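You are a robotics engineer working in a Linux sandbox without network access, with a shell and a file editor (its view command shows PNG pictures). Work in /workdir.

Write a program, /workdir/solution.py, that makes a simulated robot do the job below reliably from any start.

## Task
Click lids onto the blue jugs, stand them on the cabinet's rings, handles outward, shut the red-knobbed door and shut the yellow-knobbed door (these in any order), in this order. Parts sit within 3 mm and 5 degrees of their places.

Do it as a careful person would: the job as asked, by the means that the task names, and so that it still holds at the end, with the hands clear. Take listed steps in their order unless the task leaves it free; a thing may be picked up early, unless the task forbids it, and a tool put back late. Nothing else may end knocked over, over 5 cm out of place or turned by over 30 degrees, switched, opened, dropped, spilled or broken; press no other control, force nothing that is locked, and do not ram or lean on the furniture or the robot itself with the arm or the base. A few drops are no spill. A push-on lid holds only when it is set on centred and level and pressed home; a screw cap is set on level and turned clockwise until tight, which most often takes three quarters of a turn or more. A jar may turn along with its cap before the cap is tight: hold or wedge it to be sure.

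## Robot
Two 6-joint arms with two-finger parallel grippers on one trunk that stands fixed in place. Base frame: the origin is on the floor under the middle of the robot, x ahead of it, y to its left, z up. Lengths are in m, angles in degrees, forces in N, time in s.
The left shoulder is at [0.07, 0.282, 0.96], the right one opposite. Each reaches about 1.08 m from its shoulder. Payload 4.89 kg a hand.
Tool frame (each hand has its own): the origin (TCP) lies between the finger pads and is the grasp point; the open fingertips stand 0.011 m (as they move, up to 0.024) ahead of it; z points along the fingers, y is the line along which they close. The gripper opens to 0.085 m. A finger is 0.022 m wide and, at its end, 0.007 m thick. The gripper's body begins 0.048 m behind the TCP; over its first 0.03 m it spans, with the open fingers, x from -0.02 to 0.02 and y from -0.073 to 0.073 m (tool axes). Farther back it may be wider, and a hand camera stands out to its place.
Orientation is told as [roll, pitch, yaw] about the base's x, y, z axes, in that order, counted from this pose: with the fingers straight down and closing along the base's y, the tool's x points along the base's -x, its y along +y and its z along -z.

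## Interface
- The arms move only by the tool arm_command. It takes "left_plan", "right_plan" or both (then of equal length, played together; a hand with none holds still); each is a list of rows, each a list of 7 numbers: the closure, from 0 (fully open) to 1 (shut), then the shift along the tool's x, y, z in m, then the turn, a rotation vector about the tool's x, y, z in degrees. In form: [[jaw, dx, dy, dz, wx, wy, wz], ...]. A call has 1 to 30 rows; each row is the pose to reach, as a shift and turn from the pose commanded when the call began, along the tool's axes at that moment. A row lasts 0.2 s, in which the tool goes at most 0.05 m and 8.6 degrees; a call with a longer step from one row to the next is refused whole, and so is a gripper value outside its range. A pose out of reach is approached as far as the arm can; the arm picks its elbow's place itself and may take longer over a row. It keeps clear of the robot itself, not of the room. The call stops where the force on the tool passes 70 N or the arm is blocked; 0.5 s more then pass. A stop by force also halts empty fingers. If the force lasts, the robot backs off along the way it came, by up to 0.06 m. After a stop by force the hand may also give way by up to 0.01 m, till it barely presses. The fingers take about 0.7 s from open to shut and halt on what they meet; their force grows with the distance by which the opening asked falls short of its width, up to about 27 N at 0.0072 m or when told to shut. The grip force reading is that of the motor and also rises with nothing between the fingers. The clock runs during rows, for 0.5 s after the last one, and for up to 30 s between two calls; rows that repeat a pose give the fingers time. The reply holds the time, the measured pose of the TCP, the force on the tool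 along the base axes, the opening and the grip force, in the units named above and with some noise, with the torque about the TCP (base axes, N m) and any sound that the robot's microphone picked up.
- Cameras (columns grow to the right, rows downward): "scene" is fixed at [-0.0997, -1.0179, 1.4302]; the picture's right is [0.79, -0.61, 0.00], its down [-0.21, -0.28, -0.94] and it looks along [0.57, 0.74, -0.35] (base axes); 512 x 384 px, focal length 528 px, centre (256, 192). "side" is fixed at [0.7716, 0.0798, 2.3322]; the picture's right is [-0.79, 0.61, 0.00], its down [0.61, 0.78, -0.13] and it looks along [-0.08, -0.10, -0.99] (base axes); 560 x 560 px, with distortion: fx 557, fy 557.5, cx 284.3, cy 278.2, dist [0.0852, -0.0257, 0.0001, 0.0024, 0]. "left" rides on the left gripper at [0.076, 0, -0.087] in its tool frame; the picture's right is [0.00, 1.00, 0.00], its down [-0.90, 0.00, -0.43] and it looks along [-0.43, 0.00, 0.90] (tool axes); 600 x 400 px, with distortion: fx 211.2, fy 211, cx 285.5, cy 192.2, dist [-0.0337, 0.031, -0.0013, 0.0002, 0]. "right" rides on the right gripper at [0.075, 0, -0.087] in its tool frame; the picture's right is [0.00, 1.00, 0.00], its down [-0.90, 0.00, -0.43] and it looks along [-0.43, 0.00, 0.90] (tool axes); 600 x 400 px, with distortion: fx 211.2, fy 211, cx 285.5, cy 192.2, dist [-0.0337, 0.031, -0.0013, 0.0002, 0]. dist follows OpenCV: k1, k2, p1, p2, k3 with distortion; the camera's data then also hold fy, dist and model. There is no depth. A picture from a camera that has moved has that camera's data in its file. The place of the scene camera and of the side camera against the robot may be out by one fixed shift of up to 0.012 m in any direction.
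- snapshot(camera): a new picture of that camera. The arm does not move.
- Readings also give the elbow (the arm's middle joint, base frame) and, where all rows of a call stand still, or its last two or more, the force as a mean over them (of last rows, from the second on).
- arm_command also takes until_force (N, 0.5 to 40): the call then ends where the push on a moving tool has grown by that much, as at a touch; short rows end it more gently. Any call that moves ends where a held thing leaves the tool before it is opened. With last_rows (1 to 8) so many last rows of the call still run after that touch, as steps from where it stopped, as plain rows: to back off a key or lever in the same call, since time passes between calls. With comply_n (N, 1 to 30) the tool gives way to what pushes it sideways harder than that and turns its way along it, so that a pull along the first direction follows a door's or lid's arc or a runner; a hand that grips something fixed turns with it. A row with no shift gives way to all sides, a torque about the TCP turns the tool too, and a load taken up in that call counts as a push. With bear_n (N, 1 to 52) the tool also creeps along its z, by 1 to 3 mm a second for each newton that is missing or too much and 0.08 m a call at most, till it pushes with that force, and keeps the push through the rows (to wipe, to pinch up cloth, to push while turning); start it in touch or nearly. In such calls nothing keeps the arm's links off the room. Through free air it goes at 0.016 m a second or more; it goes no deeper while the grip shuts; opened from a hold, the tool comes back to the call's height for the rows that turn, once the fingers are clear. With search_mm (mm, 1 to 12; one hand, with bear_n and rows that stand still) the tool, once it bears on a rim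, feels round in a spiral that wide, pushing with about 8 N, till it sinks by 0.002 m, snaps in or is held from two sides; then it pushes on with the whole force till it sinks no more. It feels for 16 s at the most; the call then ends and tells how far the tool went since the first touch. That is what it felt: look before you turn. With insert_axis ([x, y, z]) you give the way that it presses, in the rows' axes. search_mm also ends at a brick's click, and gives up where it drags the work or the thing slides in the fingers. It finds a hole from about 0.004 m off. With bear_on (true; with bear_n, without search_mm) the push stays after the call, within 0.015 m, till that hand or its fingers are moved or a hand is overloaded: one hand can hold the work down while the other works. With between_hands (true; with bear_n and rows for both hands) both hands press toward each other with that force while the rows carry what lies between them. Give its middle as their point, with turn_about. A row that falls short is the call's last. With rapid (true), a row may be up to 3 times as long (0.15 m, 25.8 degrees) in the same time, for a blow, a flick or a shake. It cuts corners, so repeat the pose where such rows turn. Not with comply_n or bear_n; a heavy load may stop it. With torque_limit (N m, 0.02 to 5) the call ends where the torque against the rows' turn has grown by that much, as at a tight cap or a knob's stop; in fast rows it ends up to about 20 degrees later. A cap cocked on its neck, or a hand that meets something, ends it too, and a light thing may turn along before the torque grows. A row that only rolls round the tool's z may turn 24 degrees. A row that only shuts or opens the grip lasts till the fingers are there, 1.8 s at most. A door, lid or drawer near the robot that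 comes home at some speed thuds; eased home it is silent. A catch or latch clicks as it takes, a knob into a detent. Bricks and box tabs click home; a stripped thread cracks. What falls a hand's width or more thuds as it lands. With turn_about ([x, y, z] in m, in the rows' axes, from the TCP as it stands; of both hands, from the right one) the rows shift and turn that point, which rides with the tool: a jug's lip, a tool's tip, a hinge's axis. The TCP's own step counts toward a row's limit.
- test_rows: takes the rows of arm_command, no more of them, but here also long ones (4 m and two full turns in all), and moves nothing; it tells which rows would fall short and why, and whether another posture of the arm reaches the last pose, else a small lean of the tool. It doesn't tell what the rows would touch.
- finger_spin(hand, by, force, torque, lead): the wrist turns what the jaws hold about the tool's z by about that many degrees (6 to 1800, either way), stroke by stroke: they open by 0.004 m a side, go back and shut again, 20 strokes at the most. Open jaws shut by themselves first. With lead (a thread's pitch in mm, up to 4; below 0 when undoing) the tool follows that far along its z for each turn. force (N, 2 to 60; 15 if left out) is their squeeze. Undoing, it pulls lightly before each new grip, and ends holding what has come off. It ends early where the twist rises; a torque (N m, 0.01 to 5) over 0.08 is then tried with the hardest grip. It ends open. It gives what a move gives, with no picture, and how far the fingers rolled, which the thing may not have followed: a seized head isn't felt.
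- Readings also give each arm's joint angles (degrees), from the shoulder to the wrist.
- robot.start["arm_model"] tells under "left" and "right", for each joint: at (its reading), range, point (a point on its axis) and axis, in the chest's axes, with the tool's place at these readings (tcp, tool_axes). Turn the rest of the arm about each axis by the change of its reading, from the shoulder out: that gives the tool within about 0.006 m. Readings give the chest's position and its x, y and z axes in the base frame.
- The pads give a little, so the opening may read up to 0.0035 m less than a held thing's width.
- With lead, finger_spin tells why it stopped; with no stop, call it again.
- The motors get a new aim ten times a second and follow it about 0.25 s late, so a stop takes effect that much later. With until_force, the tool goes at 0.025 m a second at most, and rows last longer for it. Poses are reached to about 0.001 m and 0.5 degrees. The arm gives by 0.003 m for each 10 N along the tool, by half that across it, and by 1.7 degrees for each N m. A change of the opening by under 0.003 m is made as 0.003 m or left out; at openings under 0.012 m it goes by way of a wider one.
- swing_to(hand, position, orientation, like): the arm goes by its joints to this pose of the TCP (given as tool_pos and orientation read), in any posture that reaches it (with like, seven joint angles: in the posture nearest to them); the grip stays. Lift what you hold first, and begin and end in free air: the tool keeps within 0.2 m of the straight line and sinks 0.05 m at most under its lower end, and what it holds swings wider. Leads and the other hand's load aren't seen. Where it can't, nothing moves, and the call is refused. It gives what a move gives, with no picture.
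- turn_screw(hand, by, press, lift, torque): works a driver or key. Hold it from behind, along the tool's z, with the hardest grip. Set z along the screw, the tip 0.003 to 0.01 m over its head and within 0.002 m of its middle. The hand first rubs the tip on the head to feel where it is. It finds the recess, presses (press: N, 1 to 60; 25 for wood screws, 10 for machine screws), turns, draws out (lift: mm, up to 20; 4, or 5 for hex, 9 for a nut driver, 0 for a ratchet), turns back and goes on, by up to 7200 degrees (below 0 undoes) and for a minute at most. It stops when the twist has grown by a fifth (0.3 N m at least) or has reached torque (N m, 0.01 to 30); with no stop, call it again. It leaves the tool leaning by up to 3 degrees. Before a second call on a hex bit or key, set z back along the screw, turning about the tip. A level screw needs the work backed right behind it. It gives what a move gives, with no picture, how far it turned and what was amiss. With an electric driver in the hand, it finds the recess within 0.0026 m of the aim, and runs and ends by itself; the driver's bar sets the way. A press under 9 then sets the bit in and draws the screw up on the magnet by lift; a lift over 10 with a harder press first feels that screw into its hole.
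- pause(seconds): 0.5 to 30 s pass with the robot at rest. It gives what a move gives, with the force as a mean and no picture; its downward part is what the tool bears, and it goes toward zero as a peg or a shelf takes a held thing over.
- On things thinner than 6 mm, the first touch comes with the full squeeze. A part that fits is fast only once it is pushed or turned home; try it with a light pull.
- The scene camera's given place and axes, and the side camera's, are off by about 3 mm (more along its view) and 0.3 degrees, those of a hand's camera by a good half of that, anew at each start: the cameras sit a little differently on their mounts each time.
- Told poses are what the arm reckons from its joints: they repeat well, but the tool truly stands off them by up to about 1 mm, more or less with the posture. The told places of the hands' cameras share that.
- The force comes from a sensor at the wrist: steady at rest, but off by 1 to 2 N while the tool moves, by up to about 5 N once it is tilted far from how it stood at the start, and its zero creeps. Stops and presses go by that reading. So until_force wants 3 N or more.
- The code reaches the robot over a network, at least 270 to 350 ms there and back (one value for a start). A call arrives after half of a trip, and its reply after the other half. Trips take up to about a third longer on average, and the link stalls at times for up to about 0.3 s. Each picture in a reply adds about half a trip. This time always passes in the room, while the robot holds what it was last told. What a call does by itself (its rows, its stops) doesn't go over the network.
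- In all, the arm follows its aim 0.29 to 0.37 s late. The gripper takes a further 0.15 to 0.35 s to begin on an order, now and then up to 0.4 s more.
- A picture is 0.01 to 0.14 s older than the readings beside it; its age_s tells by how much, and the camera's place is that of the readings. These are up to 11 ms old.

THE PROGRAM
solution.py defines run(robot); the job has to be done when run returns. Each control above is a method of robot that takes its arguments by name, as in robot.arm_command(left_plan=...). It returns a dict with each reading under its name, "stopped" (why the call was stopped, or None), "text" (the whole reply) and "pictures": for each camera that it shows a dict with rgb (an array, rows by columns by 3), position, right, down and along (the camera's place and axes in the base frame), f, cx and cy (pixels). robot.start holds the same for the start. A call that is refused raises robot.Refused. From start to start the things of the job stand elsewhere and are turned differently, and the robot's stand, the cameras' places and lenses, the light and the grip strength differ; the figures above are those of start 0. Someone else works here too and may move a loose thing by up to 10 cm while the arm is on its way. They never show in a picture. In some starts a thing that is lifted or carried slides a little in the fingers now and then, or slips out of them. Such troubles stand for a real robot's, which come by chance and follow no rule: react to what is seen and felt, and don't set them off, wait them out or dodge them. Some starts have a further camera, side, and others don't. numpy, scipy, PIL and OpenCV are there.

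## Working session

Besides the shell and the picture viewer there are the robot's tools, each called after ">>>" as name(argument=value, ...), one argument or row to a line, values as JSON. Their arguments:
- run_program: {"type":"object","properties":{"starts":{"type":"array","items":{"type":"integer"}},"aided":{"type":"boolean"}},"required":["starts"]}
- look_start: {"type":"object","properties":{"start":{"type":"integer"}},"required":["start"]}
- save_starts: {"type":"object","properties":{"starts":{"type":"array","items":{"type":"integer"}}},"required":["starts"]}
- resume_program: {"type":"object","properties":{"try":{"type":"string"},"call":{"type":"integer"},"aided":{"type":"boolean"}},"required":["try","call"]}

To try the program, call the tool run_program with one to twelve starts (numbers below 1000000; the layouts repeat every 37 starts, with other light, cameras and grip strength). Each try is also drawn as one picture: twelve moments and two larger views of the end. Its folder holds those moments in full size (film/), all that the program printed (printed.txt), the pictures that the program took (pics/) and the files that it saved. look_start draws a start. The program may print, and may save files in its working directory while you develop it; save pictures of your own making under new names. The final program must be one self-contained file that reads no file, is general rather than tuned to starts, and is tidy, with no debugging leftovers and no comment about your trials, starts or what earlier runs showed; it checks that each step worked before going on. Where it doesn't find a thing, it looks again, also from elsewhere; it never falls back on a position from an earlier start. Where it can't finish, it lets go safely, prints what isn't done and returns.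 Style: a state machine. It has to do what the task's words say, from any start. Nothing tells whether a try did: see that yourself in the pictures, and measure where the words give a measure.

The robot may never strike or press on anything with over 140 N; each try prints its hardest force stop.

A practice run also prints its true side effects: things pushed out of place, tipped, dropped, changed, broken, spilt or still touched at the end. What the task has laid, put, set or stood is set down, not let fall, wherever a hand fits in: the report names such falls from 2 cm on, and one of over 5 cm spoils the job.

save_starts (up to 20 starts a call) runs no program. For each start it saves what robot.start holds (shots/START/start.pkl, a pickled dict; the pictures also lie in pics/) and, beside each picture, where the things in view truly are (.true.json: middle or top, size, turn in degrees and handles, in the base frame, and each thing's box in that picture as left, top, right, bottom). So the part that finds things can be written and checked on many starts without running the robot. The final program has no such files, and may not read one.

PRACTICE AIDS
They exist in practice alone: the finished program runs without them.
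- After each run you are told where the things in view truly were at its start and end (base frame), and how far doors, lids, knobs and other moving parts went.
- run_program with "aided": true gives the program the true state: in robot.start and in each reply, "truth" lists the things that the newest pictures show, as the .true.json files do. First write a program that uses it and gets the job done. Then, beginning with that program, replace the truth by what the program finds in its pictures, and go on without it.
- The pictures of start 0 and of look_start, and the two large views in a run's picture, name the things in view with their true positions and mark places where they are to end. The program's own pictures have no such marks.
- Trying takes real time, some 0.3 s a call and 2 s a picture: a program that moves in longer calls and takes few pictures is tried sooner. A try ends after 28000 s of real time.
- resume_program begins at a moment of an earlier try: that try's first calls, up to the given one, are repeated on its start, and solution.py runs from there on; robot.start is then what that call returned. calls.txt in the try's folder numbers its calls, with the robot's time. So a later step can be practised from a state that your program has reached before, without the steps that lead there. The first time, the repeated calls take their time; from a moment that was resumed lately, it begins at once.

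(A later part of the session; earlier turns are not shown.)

```bash
cd /workdir/dev; cat p3_plans.py; cat offplan.py; cat c0.txt c1.txt; ps aux | grep offplan | head
```

```text
# ---------------------------------------------------------------------------- grasps and transfers


@dataclass(eq=False)
class Grasp:
    kind: str
    tool: np.ndarray  # the tool's pose in the thing's frame
    opening: float  # of the fingers on their way in and out
    width: float  # of what they close on
    cost: float


def tab_grasps(seat=np.eye(4)):
    grasps = []
    for heading, lean in itertools.product((0, 180), (0, 15, -15, 28, -28, 40)):
        sine, cosine = np.sin(np.radians(lean)), np.cos(np.radians(lean))
        height = 0.030 + 0.011 * abs(sine) + tip_reach(TAB_WIDTH) * cosine
        tool = seat @ turn(Z, heading) @ hand_pose((-0.017 * sine, 0.0, height), 0.0, lean)
        grasps.append(Grasp('tab', tool, 0.04, TAB_WIDTH, (lean / 40) ** 2 + 0.2 * (lean < 0)))
    return grasps


def handle_grasps():
    """Pinches of the handle's two edges at its bend, where the jug can't swing between the pads."""
    return [Grasp('shelve' if lean > 50 else 'handle',
                  hand_pose((0.074, 0.0, 0.133), 180.0, lean, roll) @ shift(z=-0.001 - 0.003 * (lean < 50)),
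                  0.042, HANDLE_WIDTH, abs(lean - 65) / 30 if lean > 50 else 0.4)
            for lean, roll in [(65, 0), (55, 0), (73, 0), (40, 0), (25, 0), (10, 0), (25, 180), (10, 180)]]


def clear_of_jug(grasps):
    """Those of the grasps in which the hand has room beside the jug that it takes."""
    solids, kept = Jug(np.eye(4)).solids(), []
    for grasp in grasps:
        spheres = np.r_[HAND_SPHERES, finger_spheres(FULL_OPENING)] if grasp.kind == 'body' else HAND_SPHERES
        if clearance_of(apply(grasp.tool[None], spheres[:, :3]), spheres[:, 3], solids)[0] > -0.002:
            kept.append(grasp)
    return kept


@functools.cache
def rim_grasps():
    grasps = []
    for azimuth, way, lean in itertools.product((60, 90, 120, 150, 210, 240, 270, 300), (90, -90),
                                                (0, 15, -15, 30, -30, 45, -45)):
        depth = 0.010 / np.cos(np.radians(lean)) + 0.0055 * abs(np.tan(np.radians(lean)))
        tool = (turn(Z, azimuth) @ hand_pose((0.0435, 0.0, JUG_HEIGHT - 0.009), way, lean)
                @ shift(z=depth - tip_reach(0.0)))
        grasps.append(Grasp('rim', tool, 0.03, 0.007, 0.8 + (lean / 45) ** 2 / 2 + 0.4 * (120 < azimuth < 240)))
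    return grasps


@functools.cache
def flat_grasps():
    """Pinches of the handle's inner and outer face, from beside the jug."""
    grasps = []
    for side, roll, lean in itertools.product((1, -1), (0, 180), (148, 135, 120, 105, 90, 75, 60, 45, 35)):
        sine, cosine = np.sin(np.radians(lean)), abs(np.cos(np.radians(lean)))
        tool = hand_pose((0.0815, -side * 0.006, 0.092), side * -90.0, lean, roll)
        tool = tool @ shift(z=-tip_reach(HANDLE_THICKNESS) - 0.0077 * cosine / sine)
        grasps.append(Grasp('flat', tool, 0.032, HANDLE_THICKNESS, 0.9 + abs(lean - 60) / 150))
    return grasps


@functools.cache
def body_grasps():
    """Grips across the body of a lying jug near its foot, where that is narrow enough."""
    ways = ((68, 0.035, 0.007), (90, 0.035, 0.002), (112, 0.03, 0.005), (135, 0.022, 0.002), (158, 0.018, 0.002))
    return clear_of_jug(
        Grasp('body', turn(Z, azimuth) @ hand_pose((0.0, 0.0, height), 180.0, lean, roll) @ shift(z=-short),
              FULL_OPENING, 2 * jug_radius(height), 1.6 + lean / 200)
        for azimuth in np.arange(67.5, 300.0, 22.5) for lean, height, short in ways for roll in (0, 180))


def grasps_of(thing):
    if isinstance(thing, Lid):
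        return tab_grasps()
    grasps = flat_grasps() + (handle_grasps() if thing.upright else body_grasps())
    return grasps + (tab_grasps(thing.seat()) if thing.lidded else rim_grasps())


@dataclass(eq=False)
class Transfer:
    """One pick and place."""
    hand: object
    thing: object
    grasp: Grasp
    target: np.ndarray
    cost: float
    onto: Jug = None  # the jug that a lid goes onto
    door: tuple = None  # a door that has to make way first, and the angle for it


class Planner:
    """Chooses the hand, the grasp and the place for each move of a thing."""

    LEAST_ROOM = 0.003
    WAY_IN = 0.06
    LIFT = 0.03
    SEAT_LIFT = 0.045
    SHELF_LIFT = 0.02
    SHELF_WAY = 0.165
    VIEW_RAY = 12.0  # from the fingers' direction to the middle of the camera's free view

    def __init__(self, scene, hands, trunk):
        self.scene, self.hands, self.trunk = scene, hands, trunk

    def space(self, hand, opening, load=None, without=(), parked=True):
        """The free space of a hand; the other one counts as parked or as where it is."""
        other = next(h for h in self.hands if h is not hand)
        solids = self.scene.solids(without) + other.kinematics.solids(other.park if parked else other.pose)
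        return Space(hand.kinematics, solids, self.trunk, opening, load)

    def way_out(self, pose):
        """The poses that a thing passes on its straight ways up from where it rests."""
        if pose[2, 3] > self.scene.cabinet[2, 3] + 0.1:
            return [shift(z=self.SEAT_LIFT) @ pose]
        if not self.scene.inside(pose[:3, 3]):
            return [shift(z=self.LIFT) @ pose]
        raised = shift(z=self.SHELF_LIFT) @ pose
        return [raised, shift(*-self.SHELF_WAY * self.scene.cabinet[:3, 1]) @ raised]

    def prices(self, hand, thing, grasps, poses, without=()):
        """For each pose and grasp, the cost of taking or leaving the thing there; inf if it can't be done."""
        poses = np.reshape(poses, (-1, 4, 4))
        clear = np.reshape([self.way_out(pose)[-1] for pose in poses], (-1, 4, 4))
        tools = np.reshape([grasp.tool for grasp in grasps], (-1, 4, 4))
        held = poses[:, None] @ tools
        room = np.full(held.shape[:2], 0.06)
        for opening in {grasp.opening for grasp in grasps}:
            space = self.space(hand, opening, without=(thing, *without))
            for passed in (held, clear[:, None] @ tools, held @ shift(z=-self.WAY_IN),
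                           held @ shift(z=-self.WAY_IN / 2)):
                left = (room > self.LEAST_ROOM) & [grasp.opening == opening for grasp in grasps]
                room[left] = np.minimum(room[left], space.clearance(passed[left], touching=True))
        angles = hand.kinematics.solve(held.reshape(-1, 4, 4))[0].reshape(*room.shape, 6)
        strain = np.maximum(35.0 - angles[..., 2], 0.0) / 30 + np.maximum(abs(angles[..., 5]) - 150, 0.0) / 20
        own = [grasp.cost / 2 + 0.4 * thing.failures[hand, grasp.kind] for grasp in grasps]
        middles = apply(poses, [apply(inverse(thing.pose), thing.middle)])
        levers = abs(np.sum(np.cross(middles - held[..., :3, 3], Z) * held[..., :3, 1], axis=-1))
        sway = np.maximum(levers - 0.025, 0.0) * [30.0 * (grasp.kind in ('tab', 'flat')) for grasp in grasps]
        return np.where(room > self.LEAST_ROOM, own + strain + sway + np.maximum(0.025 - room, 0.0) * 50, np.inf)

    def spots(self, thing, upright=True):
        """Free poses on the board and on the table to leave a thing in, and what each costs."""
        scene = self.scene
        if upright:
            places = ([(x, -0.085, 0.0) for x in RING_SPOTS[:, 0]]
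                      + [(s * x, y, 0.3) for s in (1, -1) for x in (0.3, 0.37, 0.49, 0.56)
                         for y in (-0.125, -0.06, 0.01, 0.08)])
            turns = [(heading,) for heading in range(-180, 180, 30)]
            feet = circle(JUG_FOOT_RADIUS + 0.012, 0.0, 8)
        else:
            places = [(s * x, y, 0.3) for s in (1, -1) for x in (0.32, 0.55, 0.62) for y in (-0.08, 0.0, 0.08)]
            turns = list(itertools.product(range(-180, 180, 30), ('left', 'right')))
            feet = [(r, 0.0, h) for r in (0.0, 0.095) for h in (-0.01, JUG_HEIGHT + 0.01)]
        poses, costs = [], []
        for (x, y, cost), turned in itertools.product(places, turns):
            top = scene.top_under(apply(scene.cabinet, (x, y, 0.0)))
            pose = scene.cabinet @ (standing if upright else lying)(x, y, top - scene.cabinet[2, 3], *turned)
            corners = apply(pose, feet)
            if np.all(scene.top_under(corners) == top) and scene.local(corners)[:, 1].min() > TABLE_EDGE + 0.02:
                poses.append(pose)
                costs.append(cost)
        poses, spheres = np.array(poses), thing.spheres()
        solids = [solid for solid in scene.solids((thing,)) + self.trunk if not solid.support]
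        room = clearance_of(apply(poses, spheres[:, :3]), spheres[:, 3], solids)
        costs = np.array(costs) + (0.06 - room) * 10
        good = room > Space.MARGIN
        for pose in [thing.pose, *thing.left]:
            distance, angle = gap(poses, pose)
            good &= (distance > 0.03) | (angle > 20.0)
        return poses[good], costs[good]

    def transfers(self, thing, poses, rest):
        """The transfers that take a thing to one of the poses, given what each pose costs afterward."""
        poses, rest = poses[np.isfinite(rest)], rest[np.isfinite(rest)]
        distance, angle = gap(poses, thing.pose)
        moves = []
        for hand in self.hands if len(poses) else ():
            grasps = grasps_of(thing)
            taking = self.prices(hand, thing, grasps, thing.pose)[0]
            grasps = [grasp for grasp, price in zip(grasps, taking) if price < np.inf]
            total = self.prices(hand, thing, grasps, poses) + taking[taking < np.inf]
            total += (rest + 1.0 + 2.0 * distance + angle / 600)[:, None]
            moves += [Transfer(hand, thing, grasps[k], poses[i], total[i, k])
                      for i, k in zip(*np.nonzero(total < np.inf))]
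        return moves

    def onward_costs(self, jug, poses, goals, rest, grasps):
        """For each pose, what it costs to take the jug from there to the best of the goals."""
        goals, rest = goals[np.isfinite(rest)], rest[np.isfinite(rest)]
        costs = np.full(len(poses), np.inf)
        ways = 1.0 + 2.0 * gap(poses[:, None], goals[None])[0] + rest
        for hand in self.hands if len(goals) else ():
            taking = self.prices(hand, jug, grasps, poses)
            for k in np.flatnonzero(np.isfinite(taking).any(axis=0)):
                leaving = self.prices(hand, jug, grasps[k:k + 1], goals)[:, 0]
                costs = np.minimum(costs, taking[:, k] + (ways + leaving).min(axis=1))
        return costs

    def overhang(self, move):
        """How much nearer to the table's edge than it has to the load comes on its way; None if there is no way."""
        hand, thing, grasp = move.hand, move.thing, move.grasp
        loaded = self.space(hand, grasp.width, moved(inverse(grasp.tool), thing.spheres()), (thing,))
        start, end = (self.way_out(pose)[-1] @ grasp.tool for pose in (thing.pose, move.target))
        way = loaded.route(start, end, self.scene.edge_toll)
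        if way is None or self.space(hand, grasp.opening).route(
                hand.park, thing.pose @ grasp.tool @ shift(z=-self.WAY_IN)) is None:
            return None
        middle = apply(inverse(thing.pose @ grasp.tool), thing.middle)
        depths = [self.scene.local(apply(pose, middle))[1] for pose in [start, *way]]
        return min(depths[0], depths[-1], TABLE_EDGE + 0.06) - min(depths)

    def best(self, moves, sequel=None):
        """The cheapest move that can be routed, over the table if possible, and after which a sequel finds a move."""
        misses, second_best = Counter(), None
        for move in sorted(moves, key=lambda move: move.cost):
            grasp, target = (move.hand, move.thing, move.grasp), move.target.tobytes()
            if misses[grasp] >= 2 or misses[target] or sum(misses.values()) >= 20:
                continue
            overhang = self.overhang(move)
            if overhang is None or (overhang > 0.01 and second_best):
                misses[grasp] += 1 if overhang is None else 2
                continue
            before, move.thing.pose = move.thing.pose, move.target
            leads_on = sequel is None or sequel() is not None
            move.thing.pose = before
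            if not leads_on:
                misses[target] += 2
            elif overhang > 0.01:
                misses[grasp], second_best = 2, move
            else:
                return move
        return second_best

    def lid_transfers(self, jug, place):
        """The transfers of a loose lid onto a jug whose foot is at that place."""
        seats = np.array([standing(*place + LID_SEAT * Z, heading) for heading in range(-180, 180, 20)])
        moves, grasps = [], tab_grasps()
        for hand in self.hands:
            seating = self.prices(hand, Lid(np.eye(4)), grasps, seats, (jug,))
            for lid in self.scene.lids if np.isfinite(seating).any() else ():
                distance, angle = gap(seats, lid.pose)
                total = (seating + self.prices(hand, lid, grasps, lid.pose)[0]
                         + (2.0 * distance + angle / 600 + jug.failures[hand, 'seat'])[:, None])
                moves += [Transfer(hand, lid, grasps[k], seats[i], total[i, k], jug)
                          for i, k in zip(*np.nonzero(total < np.inf))]
        return moves

    def lid_move(self, jugs):
        """A lid's transfer onto one of the jugs, chosen so that the other lids suit the other jugs."""
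        lids, worst = self.scene.lids, 5.0
        moves = [move for jug in jugs if self.scene.steady(jug) for move in self.lid_transfers(jug, jug.pose[:3, 3])]
        pairs = {(jug, lid): min([m.cost for m in moves if m.onto is jug and m.thing is lid] + [worst])
                 for jug in jugs for lid in lids}
        for move in moves:
            others = [jug for jug in jugs if jug is not move.onto]
            move.cost = 1.1 * move.cost + min(
                sum(pairs[pair] for pair in zip(others, order))
                for order in itertools.permutations(lid for lid in lids if lid is not move.thing))
        return self.best(moves)

    def standing_move(self, jug):
        """The first transfer toward standing a jug where one of the lids can go on it."""
        poses, costs = self.spots(jug)
        places, place_of = np.unique(poses[:, :3, 3].round(4), axis=0, return_inverse=True)
        seating = [min([move.cost for move in self.lid_transfers(jug, place)] + [np.inf]) for place in places]
        rest = costs + np.array(seating)[place_of.ravel()] / 2
        move = self.best(self.transfers(jug, poses, rest),
                         lambda: self.best(self.lid_transfers(jug, jug.pose[:3, 3])))
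        if move is None:
            onward = self.onward_costs(jug, poses, poses, rest, handle_grasps() + rim_grasps()[::5])
            move = self.best(self.transfers(jug, poses, costs + onward))
        return move or self.turning_move(jug, poses, costs)

    def turning_move(self, jug, goals, rest):
        """A transfer that lays a lying jug down so that it can be stood up at one of the goals."""
        if jug.upright:
            return None
        poses, costs = self.spots(jug, upright=False)
        onward = self.onward_costs(jug, poses, goals, rest, [g for g in grasps_of(jug) if g.tool[2, 2] < 0.1])
        return self.best(self.transfers(jug, poses, costs + onward))

    def shelving_move(self, jug):
        """The first transfer toward standing a jug on one of the free rings."""
        rings = self.scene.free_rings(jug)
        goals = np.reshape([self.scene.ring(index) for index in rings], (-1, 4, 4))
        goal_costs = np.array([0.5 * (index == 1) for index in rings])

        def direct():
            return self.best([move for move in self.transfers(jug, goals, goal_costs) if move.grasp.kind == 'shelve'])

        move = direct()
        if move is None:
            poses, costs = self.spots(jug)
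            shelving = [grasp for grasp in handle_grasps() if grasp.kind == 'shelve']
            rest = costs + self.onward_costs(jug, poses, goals, goal_costs, shelving)
            move = self.best(self.transfers(jug, poses, rest), direct)
        if move is None:
            onward = self.onward_costs(jug, poses, poses, rest, handle_grasps() + tab_grasps(jug.seat()))
            move = self.best(self.transfers(jug, poses, costs + onward)) or self.turning_move(jug, poses, costs)
        return move

    def moves_aside(self, thing):
        """The transfers of a thing to the free places; to lie there if it can't be stood up."""
        moves = self.transfers(thing, *self.spots(thing))
        return moves if moves or thing.upright else self.transfers(thing, *self.spots(thing, upright=False))

    def freeing_move(self, thing):
        """A transfer of a thing that becomes possible once the door beside it is swung."""
        scene = self.scene
        colour = next(colour for colour, side in DOOR_SIDE.items() if side * scene.local(thing.middle)[0] >= 0.0)
        for goal in (85.0, 65.0, 45.0, DOOR_STOP - 2.0):
            before, angle = scene.doors[colour], scene.free_swing(colour, goal)
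            scene.doors[colour] = angle
            move = self.best(self.moves_aside(thing))
            scene.doors[colour] = before
            if move is not None and self.door_sweeps(colour, angle):
                return replace(move, door=(colour, angle))
        return None

    def clearing_move(self):
        """A transfer that takes a loose thing to a roomier place, first of all one that is hemmed in."""
        things = self.scene.lids + [jug for jug in self.scene.jugs if not jug.placed]
        moves = [self.best(self.moves_aside(thing)) for thing in things]
        freeing = (self.freeing_move(thing) for thing, move in zip(things, moves) if move is None)
        return next(filter(None, freeing), None) or min(filter(None, moves), key=lambda move: move.cost, default=None)

    def next_move(self):
        """The next transfer of the job, lids first; None if there is none that can be done."""
        scene = self.scene
        loose = sorted((jug for jug in scene.jugs if not jug.placed),
                       key=lambda jug: (not jug.upright, not scene.inside(jug.middle), abs(scene.local(jug.middle)[0])))
        bare = [jug for jug in loose if not jug.lidded]
        if bare and scene.lids:
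            moves = itertools.chain([self.lid_move(bare)], map(self.standing_move, bare))
        else:
            moves = (self.shelving_move(jug) for jug in loose if jug.clicked)
        return next(filter(None, moves), None)

    def refuge(self, hand, grasp):
        """A transfer that leaves the load of a hand at the nearest free place; None if there is none."""
        thing = hand.load
        choices = [(thing.left[-1][None], [0.0]), self.spots(thing)]
        if isinstance(thing, Jug):
            poses, costs = self.spots(thing, upright=False)
            choices.append((poses, costs + 3.0))
        poses, costs = (np.concatenate(column) for column in zip(*choices))
        distance, angle = gap(poses, thing.pose)
        costs = costs + self.prices(hand, thing, [grasp], poses)[:, 0] + 4.0 * distance + angle / 200
        for index in np.argsort(costs)[:8]:
            if costs[index] < np.inf and self.route(hand, hand.holding(self.way_out(poses[index])[-1])):
                return Transfer(hand, thing, grasp, poses[index], costs[index])
        return None

    def present_space(self, hand):
        """The free space of a hand as it is now, with its load."""
        if hand.load is None:
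            return self.space(hand, hand.width, parked=False)
        return self.space(hand, hand.width, moved(hand.held, hand.load.spheres()), (hand.load,), parked=False)

    def route(self, hand, goal):
        """Way points from where a hand is to the goal, over the table with a load; None if there are none."""
        space = self.present_space(hand)
        if hand.load is not None:
            return space.route(hand.aim, goal, self.scene.edge_toll) or space.route(hand.aim, goal)
        way = space.route(hand.aim, goal)
        if way is None:
            legs = space.route(hand.park, goal), space.route(hand.aim, hand.park)
            way = legs[1] + legs[0] if all(legs) else None
        return way

    def way_back(self, hand):
        """The end of the short straight move that best frees a hand; None where it is free."""
        space, pose = self.present_space(hand), hand.aim
        if space.clearance(pose[None])[0] > 0.015:
            return None
        ways = [-pose[:3, 2], Z, unit(Z - pose[:3, 2]), -self.scene.cabinet[:3, 1],
                unit(hand.kinematics.base - pose[:3, 3])]
        ends = [shift(*0.05 * way) @ pose for way in ways]
        rooms = [space.line_room(pose, end)[1] for end in ends]
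        return ends[np.argmax([3.0 * room.min() + room.mean() for room in rooms])]

    def viewpoints(self, hand, points, distance, tilt, heading=None, near=None, without=()):
        """Tool poses from which the camera sees the points from about that distance, tilt (from
        straight down) and heading, the best first."""
        ray = turn(Y, -self.VIEW_RAY)[:3, 2]
        choices = np.array(list(itertools.product(range(-180, 180, 15), range(0, 71, 14), (1.0, 1.3))))
        poses = np.array([hand_pose(points.mean(axis=0), way, slant - self.VIEW_RAY)
                          @ shift(*-hand.eye - farther * distance * ray) for way, slant, farther in choices])
        ways, slants, farther = choices.T
        away, angle = gap(poses, hand.park if near is None else near)
        costs = abs(slants - tilt) / 50 + 2.0 * farther + 0.5 * away
        costs += angle / 400 if heading is None else abs(wrap(ways - heading)) / 80
        free = np.flatnonzero(self.space(hand, hand.opening).clearance(poses) > Space.MARGIN)
        screens = self.scene.screens(without)
        costs[free] += [5.0 * hidden(apply(pose, hand.eye), points, screens).mean() for pose in poses[free]]
        return poses[free[np.argsort(costs[free])]]

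    def past_load(self, view, points):
        """Tool poses near the present one from which the camera sees the points past its load, the best first."""
        hand = view.hand
        steps = np.concatenate([circle(radius, height, 12) for radius, height in ((0.06, 0.02), (0.085, 0.03))])
        poses = np.array([shift(*step) @ hand.aim for step in steps])
        poses = poses[self.present_space(hand).clearance(poses) > 0.015]
        merits = []
        for pose in poses:
            seen = apply(view.tool @ inverse(pose), points)
            ray = unit(seen.mean(axis=0) - view.camera[:3, 3])
            merits.append(view.sees(seen, hand.load.solids()).mean() - ray[2])
        return poses[np.argsort(np.negative(merits))]

    def door_sweeps(self, colour, goal):
        """Hands with the poses in which their shut fingers push a door round to an angle, the best first."""
        scene = self.scene
        side = np.sign(scene.doors[colour] - goal + 1e-6)
        push = 0.15, DOOR_THICKNESS / 2 + side * (DOOR_THICKNESS / 2 + 0.014), CABINET_HEIGHT - 0.018
        angles = np.linspace(scene.doors[colour] + 12.0 * side, goal, 25)
        spots = [apply(scene.door_frame(colour, angle), push) for angle in angles]
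        body = np.r_[HAND_SPHERES, finger_spheres(0.0)[7:15]]
        sweeps = []
        for hand in self.hands:
            space = self.space(hand, 0.0, without=(colour,))
            for heading, lean in itertools.product(range(-180, 180, 15), (0, 15, 30)):
                poses = np.array([hand_pose(spot, heading, lean) @ shift(z=-0.017) for spot in spots])
                joints = hand.kinematics.solve(poses)[0]
                room = space.clearance(poses).min()
                if room > 0.005 and abs(np.diff(joints, axis=0)).max() < 15.0:
                    room = min(room, *(clearance_of(apply(pose[None], body[:, :3]), body[:, 3],
                                                    scene.door_solids(colour, angle))[0]
                                       for pose, angle in zip(poses[::4], angles[::4])))
                    sweeps.append((lean / 30 + max(0.02 - room, 0.0) * 100 + max(35.0 - joints[:, 2].min(), 0.0) / 20
                                   + abs(joints[:, 5]).max() / 300, hand, poses))
        return [sweep[1:] for sweep in sorted(sweeps, key=lambda sweep: sweep[0])]
from lib import *
import sys,time
class H:
    def __init__(s,side,st):
        s.side=side; s.kinematics=Kinematics(st['arm_model'][side],shift(*st['chest position'])); sg=1 if side=='left' else -1
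        s.park=s.pose=hand_pose(s.kinematics.base+[0.36,0.14*sg,0.24],sg*15)
def desc(S,m):
    if m is None: return 'NONE'
    t=m.target; l=S.local(t[:3,3]); tool=m.thing.pose@m.grasp.tool
    if m.onto is not None: return '%s-LID%.0f'%(m.hand.side[0],180-tilt_of(tool))
    if S.inside(t[:3,3]): return '%s-RING%.0f'%(m.hand.side[0],180-tilt_of(tool))
    return '%s-%s%s%.0f>%.0f(%.2f,%.2f%s)'%(m.hand.side[0],'L'*isinstance(m.thing,Lid),m.grasp.kind,180-tilt_of(tool),180-tilt_of(t@m.grasp.tool),l[0],l[1],'' if tilt_of(t)<30 else ',lie')
def setup(n):
    s,T=load(n); S=truth_scene(T); hands=[H('left',s),H('right',s)]
    return S,Planner(S,hands,trunk_solids(shift(*s['chest position']),[h.kinematics for h in hands]))
def simulate(S,P):
    out=[]
    for it in range(16):
        if all(j.placed for j in S.jugs): return out,True
        m=P.next_move() or (out.append('CLEAR') or P.clearing_move()); out.append(desc(S,m))
        if m is None: break
        if m.door: out.append('DOOR %s %.0f'%m.door)
        if (S.doors.update({m.door[0]:m.door[1]}) if m.door else 0) or P.overhang(m)>0.01: out[-1]+='!EDGE'
        if m.door: S.doors[m.door[0]]=112.0
        if m.onto is not None:
            S.lids.remove(m.thing); m.onto.tab=heading_of((inverse(m.onto.pose)@m.target)[:3,0]); m.onto.clicked=True
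        else:
            m.thing.left.append(m.thing.pose)
            if isinstance(m.thing,Jug): m.thing.placed=bool(S.inside(m.target[:3,3]))
            m.thing.pose=m.target
    return out,False
if __name__=='__main__':
  for n in map(int,sys.argv[1:]):
    S,P=setup(n); t=time.time(); out,ok=simulate(S,P)
    print(n,'OK' if ok else 'FAIL',len(out),'%.0fs'%(time.time()-t),*out,flush=True)
019_start124 (['CLEAR', 'r-tab15>15(0.37,-0.13)', 'DOOR yellow 85', 'r-tab28>28(0.11,-0.09)', 'r-RING65'], True) 6.630106210708618
019_start130 (['l-body18>68(-0.37,0.08)', 'r-RING65'], True) 6.441760540008545
018_start75 (['r-body32>33(-0.55,-0.15,lie)', 'l-rim74>15(-0.56,-0.12)', 'r-LID0', 'l-tab0>0(-0.11,-0.08)', 'r-RING65', 'l-tab0>0(-0.11,-0.08)', 'r-RING65', 'l-tab0>0(-0.11,-0.08)', 'r-RING65'], True) 38.58334183692932
18 OK 9 34s r-LID0 r-LID15 r-LID15 r-tab15>15(0.37,-0.06) l-tab0>0(-0.11,-0.09) r-RING65 l-tab0>0(-0.11,-0.09) r-RING65 r-RING65
25 OK 9 23s r-LID0 r-LID15 l-handle10>10(-0.11,-0.08) r-LID0 r-RING65 r-tab28>28(0.00,-0.08) r-RING65 l-tab0>0(-0.37,-0.06) r-RING65
4 OK 9 23s r-LID15 r-LID15 r-LID0 l-tab15>15(0.00,-0.08) r-RING65 r-tab28>28(0.11,-0.08) r-RING65 l-tab0>0(-0.37,-0.06) r-RING65
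1 OK 10 26s r-LID0 r-LID15 r-rim30>30(0.00,-0.09) r-LID0 l-tab0>0(0.00,-0.09) r-RING65 l-tab0>0(-0.11,-0.09) r-RING65 l-tab0>0(-0.11,-0.09) r-RING65
agent     7182  0.0  0.0   4320  2632 ?        S    09:12   0:00 grep offplan
```

```bash
cd /workdir/dev; export OMP_NUM_THREADS=1; (nohup python3 offplan.py 0 11 13 16 2 3 5 6 7 8 9 10 12 14 15 17 19 > o1.txt 2>&1 &) ; (nohup python3 offplan.py 23 28 32 34 20 21 22 24 26 27 29 30 31 33 35 36 > o2.txt 2>&1 &) ; cat p4_hands.py p7_job.py
```

```text
# -------------------------------------------------------------------------------- driving the arms


class Trouble(Exception):
    """A step did not work out."""


class Shortfall(Trouble):
    """An arm came only part of the way to a pose."""


class Hand:
    """One arm with its gripper and camera: sends poses as rows and keeps the newest readings."""

    ROWS = 30

    def __init__(self, robot, side, readings, chest):
        self.robot, self.side, self.readings = robot, side, readings
        self.kinematics = Kinematics(robot.start['arm_model'][side], chest)
        self.outward = np.sign(self.kinematics.base[1])
        self.park = hand_pose(self.kinematics.base + [0.36, 0.14 * self.outward, 0.24], 15.0 * self.outward)
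        self.eye = apply(inverse(self.pose), robot.start['pictures'][side]['position'])
        self.mount = np.eye(4)  # how the camera stands off its told pose
        self.aim = self.pose
        self.opening = FULL_OPENING
        self.heard = ''
        self.load = None
        self.held = None  # the load's pose in the tool's frame

    @property
    def pose(self):
        pose = shift(*self.readings[self.side + '_tool_pos'])
        angles = self.readings[self.side + '_orientation']
        pose[:3, :3] = Rotation.from_euler('xyz', angles, degrees=True).as_matrix()
        return pose @ FINGERS_DOWN

    @property
    def width(self):
        return self.readings[self.side + '_gripper_width']

    @property
    def force(self):
        return np.array(self.readings[self.side + '_ft_force'])

    def holding(self, pose):
        """The tool's pose that brings the load to a pose."""
        return pose @ inverse(self.held)

    def look(self):
        return View(self.robot.snapshot(camera=self.side)['pictures'][self.side], self)

    def send(self, poses, **options):
        """Plays the poses as the rows of one call; returns why it stopped early, if it did."""
        steps = inverse(self.aim) @ np.array(poses)
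        turns = Rotation.from_matrix(steps[:, :3, :3]).as_rotvec(degrees=True)
        closure = np.full(len(steps), np.clip(1.0 - self.opening / FULL_OPENING, 0.0, 1.0))
        plan = {self.side + '_plan': np.c_[closure, steps[:, :3, 3], turns].tolist()}
        try:
            reply = self.robot.arm_command(**plan, **options)
        except self.robot.Refused as refusal:
            raise Trouble(f'the {self.side} arm refused a move: {refusal}') from refusal
        self.readings.update(reply)
        self.heard = ' '.join(line for line in reply['text'].splitlines() if line.startswith('heard'))
        self.aim = self.pose if reply['stopped'] else poses[-1]
        if self.load is not None:
            self.load.pose = self.pose @ self.held
            if 'left the tool' in (reply['stopped'] or ''):
                raise Trouble(f'the {self.load.name} has slipped out of the fingers')
        return reply['stopped']

    def go(self, goal, speed=0.2, tolerance=0.002):
        """Moves straight through free air, easing in and out."""
        for _ in range(3):
            distance, angle = gap(self.aim, goal)
            rows = max(7.5 * distance / speed, angle / 5.3 * max(1.0, 0.12 / speed), 2.0)
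            calls = int(np.ceil(rows / (self.ROWS - 1)))
            parts = np.linspace(0.0, 1.0, int(np.ceil(rows / calls)) + 1)[1:]
            for end in along(self.aim, goal, np.arange(1, calls + 1) / calls):
                stopped = self.send([*along(self.aim, end, parts ** 2 * (3.0 - 2.0 * parts)), end])
                if stopped:
                    raise Trouble(f'the {self.side} arm was stopped: {stopped}')
            distance, angle = gap(self.pose, goal)
            if distance < tolerance and angle < 1.0:
                return
            self.aim = self.pose
        if distance > 0.005 or angle > 3.0:
            raise Shortfall(f'the {self.side} arm fell short of a pose')

    def follow(self, way):
        """Goes through the way points; False if there are none."""
        for pose in way or ():
            self.go(pose, 0.22 if self.load is None else 0.15)
        return bool(way)

    def feel(self, goal, force, step=0.005):
        """Moves straight and slowly until it meets that much force; returns the way that is left."""
        line = between(self.aim, goal, step, 1.0)
        for first in range(0, len(line), self.ROWS):
            if self.send(line[first:first + self.ROWS], until_force=force):
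                break
        return gap(self.pose, goal)[0]

    def grip(self, opening):
        if opening != self.opening:
            self.opening = opening
            self.send([self.aim])

    def press_down(self, sound, limit):
        """Pushes down in small steps up to a force; True if the sound was heard."""
        start = self.aim
        self.send([start] * 2)
        slack = self.force[2]
        for depth in np.arange(0.003, 0.03, 0.003):
            stopped = self.send([shift(z=-depth) @ start] * 3)
            if stopped or sound in self.heard or self.force[2] - slack > limit:
                break
        heard = sound in self.heard
        self.go(shift(z=min(self.pose[2, 3] - start[2, 3], 0.0)) @ start, 0.06)
        return heard


# ------------------------------------------------------------------------------- the state machine


class Job:
    """Each state is a method that returns the next state; any Trouble leads to recover."""

    MOST_TROUBLES = 16
    MOST_MOVES = 36
    MOST_STUCK = 7
    SEEN = 0.33  # the least support of a fit that counts as seeing the thing
    GONE = 0.25
    AJAR = 6.0
    CENTRED = 0.0013
    AREAS = ((0.08, -0.11), (0.30, 0.05), (0.45, -0.05), (0.6, 0.03))
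    SEAT_OFFSETS = np.r_[np.zeros((1, 3)), circle(0.0016, 0.0, 6)[[0, 3, 1, 4, 2, 5]]]

    def __init__(self, robot):
        readings = dict(robot.start)
        chest = shift(*readings['chest position'])
        chest[:3, :3] = np.transpose(readings['chest axes'])
        self.hands = [Hand(robot, side, readings, chest) for side in ('left', 'right')]
        self.scene = Scene()
        self.planner = Planner(self.scene, self.hands, trunk_solids(chest, [hand.kinematics for hand in self.hands]))
        self.move = None
        self.calibrated = False
        self.shut = set()
        self.tries = Counter()

    def run(self):
        state = self.find_cabinet
        while state is not None:
            try:
                state = state()
            except Trouble as trouble:
                print(f'{state.__name__}: {trouble}')
                self.tries['trouble'] += 1
                state = self.recover if self.tries['trouble'] < self.MOST_TROUBLES else self.finish

    # ----- steps that several states share

    def reach(self, hand, goal):
        """Parks the other hand and takes this one to the goal; False if there is no way to it."""
        for other in self.hands:
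            if other is not hand and gap(other.pose, other.park)[0] > 0.01:
                if not other.follow(self.planner.route(other, other.park)):
                    raise Trouble(f'the {other.side} arm has no way out')
        return hand.follow(self.planner.route(hand, goal))

    def travel(self, hand, goal):
        if not self.reach(hand, goal):
            raise Trouble(f'there is no way for the {hand.side} arm')

    def look(self, hand):
        """A new view, in which the things that are not being handled have to be where they were."""
        view = hand.look()
        handled = () if self.move is None else (self.move.thing, self.move.onto)
        arms = [solid for other in self.hands if other is not hand for solid in other.kinematics.solids(other.pose)]
        for thing in self.scene.lids + [jug for jug in self.scene.jugs if not jug.placed]:
            near = np.linalg.norm(thing.middle - view.camera[:3, 3]) < 0.5
            if thing not in handled and near and view.sees(thing.middle + circle(0.02, 0.0, 4)).all():
                found = fit_resting([view], thing, self.scene.screens((thing,)) + arms, NEAR)
                if found.count > 50 and found.support < self.GONE:
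                    thing.missed = True
                    raise Trouble(f'a {thing.name} nearby has left its place')
        return view

    def look_from(self, hand, poses):
        """The view from the first of the poses that the hand gets to, in a list; empty if it gets to none."""
        with contextlib.suppress(Shortfall):
            if not any(self.reach(hand, pose) for pose in poses[:4]):
                return []
        return [self.look(hand)]

    def close_looks(self, thing):
        """Views of a thing from near by and from two sides, by the hand that is nearer to it."""
        hand = min(self.hands, key=lambda hand: np.linalg.norm(hand.kinematics.base - thing.middle))
        away = heading_of(thing.middle - hand.kinematics.base)
        return [view for side in (50.0, -50.0) for view in self.look_from(hand, self.planner.viewpoints(
            hand, thing.middle + circle(0.045, 0.0, 8), 0.3, 20.0, away + side, without=(thing,)))]

    def locate(self, thing, views):
        """Measures where a resting thing is; the newest view has to show it."""
        screens = self.scene.screens((thing,))
        before, thing.pose = thing.pose, fit_again(views, thing, screens).pose
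        if fit_resting(views[-1:], thing, screens, NARROW).support < self.SEEN:
            thing.pose, thing.missed = before, True
            raise Trouble(f'a {thing.name} is not where it was')

    def read_doors(self, views):
        for colour in DOOR_SIDE:
            angle = door_angle(views, self.scene, colour)
            if angle is not None and (angle > self.AJAR or colour not in self.shut):
                self.scene.doors[colour] = angle
                self.shut.discard(colour)

    def check_hold(self):
        """Measures how the load lies in the fingers; returns the view."""
        hand, thing = self.move.hand, self.move.thing
        if hand.width < self.move.grasp.width - 0.006:
            raise Trouble('the fingers are empty')
        view = self.look(hand)
        found = fit_held(view, thing, self.scene.screens((thing,)))
        if found.support < self.SEEN:
            raise Trouble('the load is not seen in the fingers')
        thing.pose, hand.held = found.pose, inverse(hand.pose) @ found.pose
        return view

    def true_grasp(self):
        return replace(self.move.grasp, tool=inverse(self.move.hand.held))

    def lower(self, pose):
        """Lets the load down toward a pose until it is borne; returns how far above the pose that is."""
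        hand = self.move.hand
        hand.go(hand.holding(shift(z=0.012) @ pose), 0.08, tolerance=0.0006)
        hand.feel(hand.holding(shift(z=-0.007) @ pose), 3.5, 0.0012)
        return hand.load.pose[2, 3] - pose[2, 3]

    def let_go(self):
        """Opens the fingers and draws the hand back."""
        hand = self.move.hand
        hand.load = None
        hand.grip(self.move.grasp.opening)
        hand.go(hand.aim @ shift(z=-Planner.WAY_IN), 0.1)

    def doors_in_the_way(self):
        return [colour for colour, angle in self.scene.doors.items() if self.scene.free_swing(colour) > angle + 10.0]

    def swing_door(self, colour, angle):
        """Pushes a door round with shut fingertips; returns the hand and whether it was stopped on the way."""
        for hand, poses in self.planner.door_sweeps(colour, angle)[:6]:
            hand.grip(0.0)
            if self.reach(hand, shift(z=0.06) @ poses[0]):
                if hand.feel(poses[0], 5.0) > 0.008:
                    raise Trouble(f'the fingers met something beside the {colour}-knobbed door')
                return hand, hand.send(poses[1:], until_force=12.0)
        raise Trouble(f'the {colour}-knobbed door is out of reach')

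    def check_door(self, hand, colour):
        """Takes a look at a door's knob to see how the door stands."""
        knob = apply(self.scene.door_frame(colour), KNOB) + circle(0.02, 0.0, 4)
        self.read_doors(self.look_from(hand, self.planner.viewpoints(
            hand, knob, 0.27, 28.0, heading_of(self.scene.cabinet[:3, 1]), hand.aim, (colour,))))

    def leave_door_at(self, colour, angle):
        hand, touched = self.swing_door(colour, angle)
        hand.go(shift(z=0.06) @ hand.aim, 0.1)
        self.scene.doors[colour] = angle
        self.shut.discard(colour)
        self.check_door(hand, colour)
        if touched or abs(self.scene.doors[colour] - angle) > 8.0:
            raise Trouble(f'the {colour}-knobbed door did not swing as far as it should')

    def on_ring(self, jug):
        """Whether a jug is to be left as it stands: squarely on a ring, or near it after many tries."""
        off = inverse(self.scene.nearest_ring(jug)) @ jug.pose
        distance, angle = np.hypot(*off[:2, 3]), abs(heading_of(off[:3, 0]))
        if distance < 0.004 and angle < 4.5:
            return True
        if jug.failures['ring'] < 3 or distance > 0.012 or angle > 15.0:
            return False
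        print(f'A jug seems to stand {1000 * distance:.0f} mm and {angle:.0f} degrees off its place.')
        return True

    # ----- states

    def find_cabinet(self):
        for heading, lean in ((-15.0, 28.0), (15.0, 20.0), (-45.0, 20.0), (-15.0, 40.0)):
            views = []
            for hand in self.hands:
                hand.grip(0.0)
                views += self.look_from(hand, [hand_pose((0.52, 0.24 * hand.outward, 1.2), heading * hand.outward, lean)])
            self.scene.cabinet = find_cabinet(views) if views else None
            if self.scene.cabinet is not None:
                self.read_doors(views)
                return self.survey
        return self.finish

    def survey(self):
        """Looks over the table from above, from further sides as long as a jug or a lid is missing."""
        scene, views = self.scene, []
        remembered = scene.jugs + scene.lids
        scene.jugs, scene.lids, scene.surveyed = [], [], False
        rings = np.concatenate([apply(scene.ring(index), circle(0.045, 0.0, 6)) for index in range(JUG_COUNT)])
        inward = heading_of(scene.cabinet[:3, 1])
        for swing, tilt, spread in ((0.0, 34.0, 1.0), (60.0, 20.0, 1.15), (-60.0, 45.0, 0.85)):
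            for hand in self.hands:
                hand.grip(0.0)
                sights = [] if self.calibrated else [(rings, 0.47, 64.0, inward), (rings, 0.42, 34.0, 70.0),
                                                     (rings, 0.42, 34.0, -70.0)]
                for x, y in self.AREAS:
                    area = np.r_[circle(0.07, 0.02, 6), circle(0.07, 0.1, 6)] + (-hand.outward * spread * x, y, 0.0)
                    sights.append((apply(scene.cabinet, area), 0.43, tilt, inward + swing))
                for sight in sights:
                    views += self.look_from(hand, self.planner.viewpoints(hand, *sight))
            if not self.calibrated:
                self.calibrated = calibrate(views, scene, self.hands).support > self.SEEN
            self.read_doors(views)
            doubtful = take_stock(views, scene, remembered)
            if doubtful:
                views += [view for thing in doubtful for view in self.close_looks(thing)]
                take_stock(views, scene, remembered)
            if len(scene.jugs) >= JUG_COUNT and len(scene.lids) >= sum(not jug.clicked for jug in scene.jugs):
                break
        scene.surveyed = True
        return self.choose

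    def choose(self):
        if sum(jug.placed for jug in self.scene.jugs) == JUG_COUNT:
            return self.inspect
        self.move = None
        if self.doors_in_the_way() and self.tries['open'] < 4:
            return self.open_door
        self.tries['move'] += 1
        if self.tries['move'] > self.MOST_MOVES:
            return self.finish
        self.move = self.planner.next_move()
        if self.move is None:
            self.tries['stuck'] += 1
            if self.tries['stuck'] > self.MOST_STUCK:
                return self.finish
            if self.tries['stuck'] % 3 != 1:
                self.move = self.planner.clearing_move()
        if self.move is None:
            raise Trouble('no move is left that would help')
        return self.approach if self.move.door is None else self.make_way

    def make_way(self):
        """Swings a door away from the thing that is to be taken."""
        self.leave_door_at(*self.move.door)
        return self.approach

    def approach(self):
        """Finds the thing anew, from above and then from where the fingers start in."""
        hand, thing, grasp = self.move.hand, self.move.thing, self.move.grasp
        back = grasp.tool @ shift(z=-Planner.WAY_IN)
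        hand.grip(grasp.opening)
        views = self.look_from(hand, self.planner.viewpoints(
            hand, thing.middle + circle(0.045, 0.0, 8), 0.27, 14.0, near=thing.pose @ back, without=(thing,)))
        if views:
            self.locate(thing, views)
        self.travel(hand, thing.pose @ back)
        self.locate(thing, views + [self.look(hand)])
        hand.go(thing.pose @ back, 0.1)
        return self.take

    def take(self):
        hand, thing, grasp = self.move.hand, self.move.thing, self.move.grasp
        expected = thing.pose
        if hand.feel(expected @ grasp.tool, 6.0) > 0.008:
            raise Trouble('the fingers met something on their way in')
        self.locate(thing, [self.look(hand)])
        if gap(thing.pose, expected)[0] > 0.006:
            raise Trouble('the thing has moved from between the fingers')
        thing.pose = expected
        hand.grip(0.0)
        if grasp.kind == 'tab' and hand.width > (TAB_WIDTH + TAB_LENGTH) / 2:
            self.let_go()
            thing.turn_tab(90.0)
            return self.choose
        if abs(hand.width - grasp.width) > 0.006:
            raise Trouble('the fingers did not close on the thing')
        hand.load, hand.held = thing, inverse(hand.pose) @ expected
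        thing.left.append(expected)
        for pose in self.planner.way_out(expected):
            hand.go(hand.holding(pose), 0.07)
        self.check_hold()
        return self.carry

    def carry(self):
        hand, thing, target, onto = self.move.hand, self.move.thing, self.move.target, self.move.onto
        self.travel(hand, hand.holding(self.planner.way_out(target)[-1]))
        self.check_hold()
        if self.planner.prices(hand, thing, [self.true_grasp()], target, (onto,))[0, 0] == np.inf:
            raise Trouble('the load has swung too far in the fingers')
        if onto is not None:
            self.tries['seat'] = 0
            return self.seat_lid
        return self.shelve if self.scene.inside(target[:3, 3]) else self.set_down

    def set_down(self):
        hand, thing = self.move.hand, self.move.thing
        self.lower(self.move.target)
        self.let_go()
        thing.pose = self.move.target
        self.locate(thing, [self.look(hand)])
        return self.choose

    def seat_lid(self):
        """Finds the jug's mouth past the lid and lets the lid down into it, a little aside where it meets the rim."""
        hand, jug, heading = self.move.hand, self.move.onto, heading_of(self.move.target[:3, 0])
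        self.tries['seat'] += 1
        if self.tries['seat'] > 3:
            jug.failures[hand, 'seat'] += 1
            raise Trouble('the lid does not go onto the jug')

        def over_seat(height, aside=(0.0, 0.0, 0.0)):
            return hand.holding(standing(*jug.pose[:3, 3] + (LID_SEAT + height) * Z, heading) @ shift(*aside))

        mouth_points = apply(jug.pose, circle(JUG_RIM_RADIUS, JUG_HEIGHT, 16))
        views = self.look_from(hand, self.planner.past_load(self.check_hold(), mouth_points))
        if views:
            self.locate(jug, views)
        self.travel(hand, over_seat(Planner.SEAT_LIFT))
        self.locate(jug, views + [self.check_hold()])
        if not self.scene.steady(jug):
            raise Trouble('the jug stands too near an edge')
        for aside in self.SEAT_OFFSETS:
            hand.go(over_seat(0.026, aside), 0.05, tolerance=0.0007)
            if hand.feel(over_seat(-0.004, aside), 4.0, 0.0015) < 0.015:
                return self.press_lid
        hand.go(over_seat(Planner.SEAT_LIFT), 0.06)
        return self.seat_lid

    def press_lid(self):
        """Presses the lid home; without a snap, a lift tells whether it holds."""
        hand, lid, jug = self.move.hand, self.move.thing, self.move.onto
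        snapped = hand.press_down('snap', 36.0)
        seated = hand.aim
        lidded = replace(jug, tab=wrap(heading_of(lid.pose[:3, 0]) - heading_of(jug.pose[:3, 0])))
        if not snapped:
            hand.go(shift(z=Planner.SEAT_LIFT) @ seated, 0.06)
            views, screens = [self.look(hand)], self.scene.screens((jug,))
            lifted = replace(lidded, pose=shift(z=Planner.SEAT_LIFT) @ jug.pose)
            if fit_resting(views, jug, screens).support > fit_resting(views, lifted, screens).support:
                return self.seat_lid
            hand.feel(seated, 4.0, 0.002)
        jug.tab, jug.clicked = lidded.tab, True
        self.scene.lids.remove(lid)
        self.let_go()
        self.locate(jug, [self.look(hand)])
        return self.choose

    def shelve(self):
        """Takes the jug into the cabinet and stands it on its ring as the camera sees that."""
        hand, ring = self.move.hand, self.move.target
        raised, outside = self.planner.way_out(ring)
        hand.go(hand.holding(outside), 0.08)
        if hand.feel(hand.holding(raised), 6.0) > 0.008:
            raise Trouble('the jug met something on its way into the cabinet')
        if self.lower(ring_as_seen(self.check_hold(), self.scene, ring)) > 0.008:
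            raise Trouble('the jug does not come down onto its ring')
        hand.load = None
        self.tries['slide'] = 0
        return self.centre

    def centre(self):
        """Frees the jug to see how its foot stands in the ring, and slides it until it is in the middle."""
        hand, jug = self.move.hand, self.move.thing
        hand.grip(self.move.grasp.opening)
        view = self.look(hand)
        ring = ring_as_seen(view, self.scene, self.move.target)
        offset = foot_offset(view, ring)
        if offset is not None and np.hypot(*offset) > self.CENTRED and self.tries['slide'] < 5:
            self.tries['slide'] += 1
            hand.grip(0.0)
            hand.feel(shift(*-ring[:3, :2] @ offset) @ hand.aim, 8.0, 0.001)
            return self.centre
        self.let_go()
        jug.pose = ring
        self.locate(jug, [self.look(hand)])
        if offset is not None and gap(jug.pose, ring)[0] < 0.007:
            jug.pose[:3, 3] = apply(ring, (*offset, 0.0))
        jug.failures['ring'] += 1
        jug.placed = self.on_ring(jug)
        return self.choose

    def inspect(self):
        """Makes sure from above, before the doors are shut, that every jug stands on its ring."""
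        scene, views = self.scene, []
        self.move = None
        tops = np.concatenate([apply(jug.pose, [(r, 0.0, JUG_HEIGHT) for r in (-0.04, 0.08)]) for jug in scene.jugs])
        for hand in self.hands:
            hand.grip(0.0)
            views += self.look_from(hand, self.planner.viewpoints(hand, tops, 0.28, 0.0, without=scene.jugs))
        for jug in scene.jugs if views else ():
            self.locate(jug, views)
            jug.placed = self.on_ring(jug)
        return self.shut_door if all(jug.placed for jug in scene.jugs) else self.choose

    def open_door(self):
        """Pushes the doors that have swung into the way back open."""
        self.tries['open'] += 1
        for colour in self.doors_in_the_way():
            self.leave_door_at(colour, self.scene.free_swing(colour))
        return self.choose

    def shut_door(self):
        """Eases the next door shut with the fingertips, until they feel it home."""
        scene = self.scene
        colour = next((colour for colour in DOOR_SIDE if colour not in self.shut), None)
        if colour is None:
            return self.finish
        hand, touched = self.swing_door(colour, 0.0)
        outward = scene.door_frame(colour, 0.0)[:3, 1]
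        if not touched:
            hand.feel(shift(*-0.014 * outward) @ hand.aim, 5.0, 0.0015)
        fingers = finger_spheres(0.0)
        ajar = clearance_of(apply(hand.pose[None], fingers[:, :3]), fingers[:, 3], scene.door_solids(colour, 0.0))[0]
        hand.go(shift(*0.02 * outward) @ hand.aim, 0.06)
        hand.go(shift(z=0.06) @ hand.aim, 0.1)
        if ajar > 0.004:
            raise Trouble(f'the {colour}-knobbed door did not go home')
        scene.doors[colour] = 0.0
        self.shut.add(colour)
        self.check_door(hand, colour)
        if colour not in self.shut:
            raise Trouble(f'the {colour}-knobbed door has come open again')
        return self.shut_door

    def free_hands(self):
        """Sets down what a hand still holds and takes both hands out of the work."""
        for hand in self.hands:
            if hand.load is not None and hand.width > self.move.grasp.width - 0.006:
                self.back_off(hand)
                refuge = self.planner.refuge(hand, self.true_grasp())
                if refuge is None:
                    hand.feel(shift(z=-0.3) @ hand.aim, 4.0)
                else:
                    *inner, outer = self.planner.way_out(refuge.target)
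                    self.travel(hand, hand.holding(outer))
                    for pose in inner:
                        hand.feel(hand.holding(pose), 6.0)
                    self.lower(refuge.target)
                    hand.load.pose = refuge.target
                hand.load.missed = refuge is None
                self.let_go()
            elif hand.load is not None:
                hand.load.missed, hand.load = True, None
            if self.move is not None and self.move.hand is hand:
                hand.grip(self.move.grasp.opening)
            self.back_off(hand)
        self.travel(self.hands[0], self.hands[0].park)

    def back_off(self, hand):
        for _ in range(4):
            pose = self.planner.way_back(hand)
            if pose is None:
                break
            hand.feel(pose, 10.0)

    def recover(self):
        if self.scene.cabinet is None:
            return self.find_cabinet
        if self.move is not None:
            self.move.thing.failures[self.move.hand, self.move.grasp.kind] += 1
        self.free_hands()
        self.move = None
        return self.survey

    def finish(self):
        """Leaves the hands empty and clear, and tells what is not done."""
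        try:
            if self.scene.cabinet is not None:
                self.free_hands()
        except Trouble as trouble:
            print(f'the hands are not clear: {trouble}')
        jugs = self.scene.jugs
        for count, what in ((sum(jug.clicked for jug in jugs), 'without a lid'),
                            (sum(jug.placed for jug in jugs), 'not on a ring')):
            if count < JUG_COUNT:
                print(f'Not done: {JUG_COUNT - count} of {JUG_COUNT} jugs {what}.')
        for colour in DOOR_SIDE:
            if colour not in self.shut:
                print(f'Not done: the {colour}-knobbed door is not shut.')


def run(robot):
    Job(robot).run()
```

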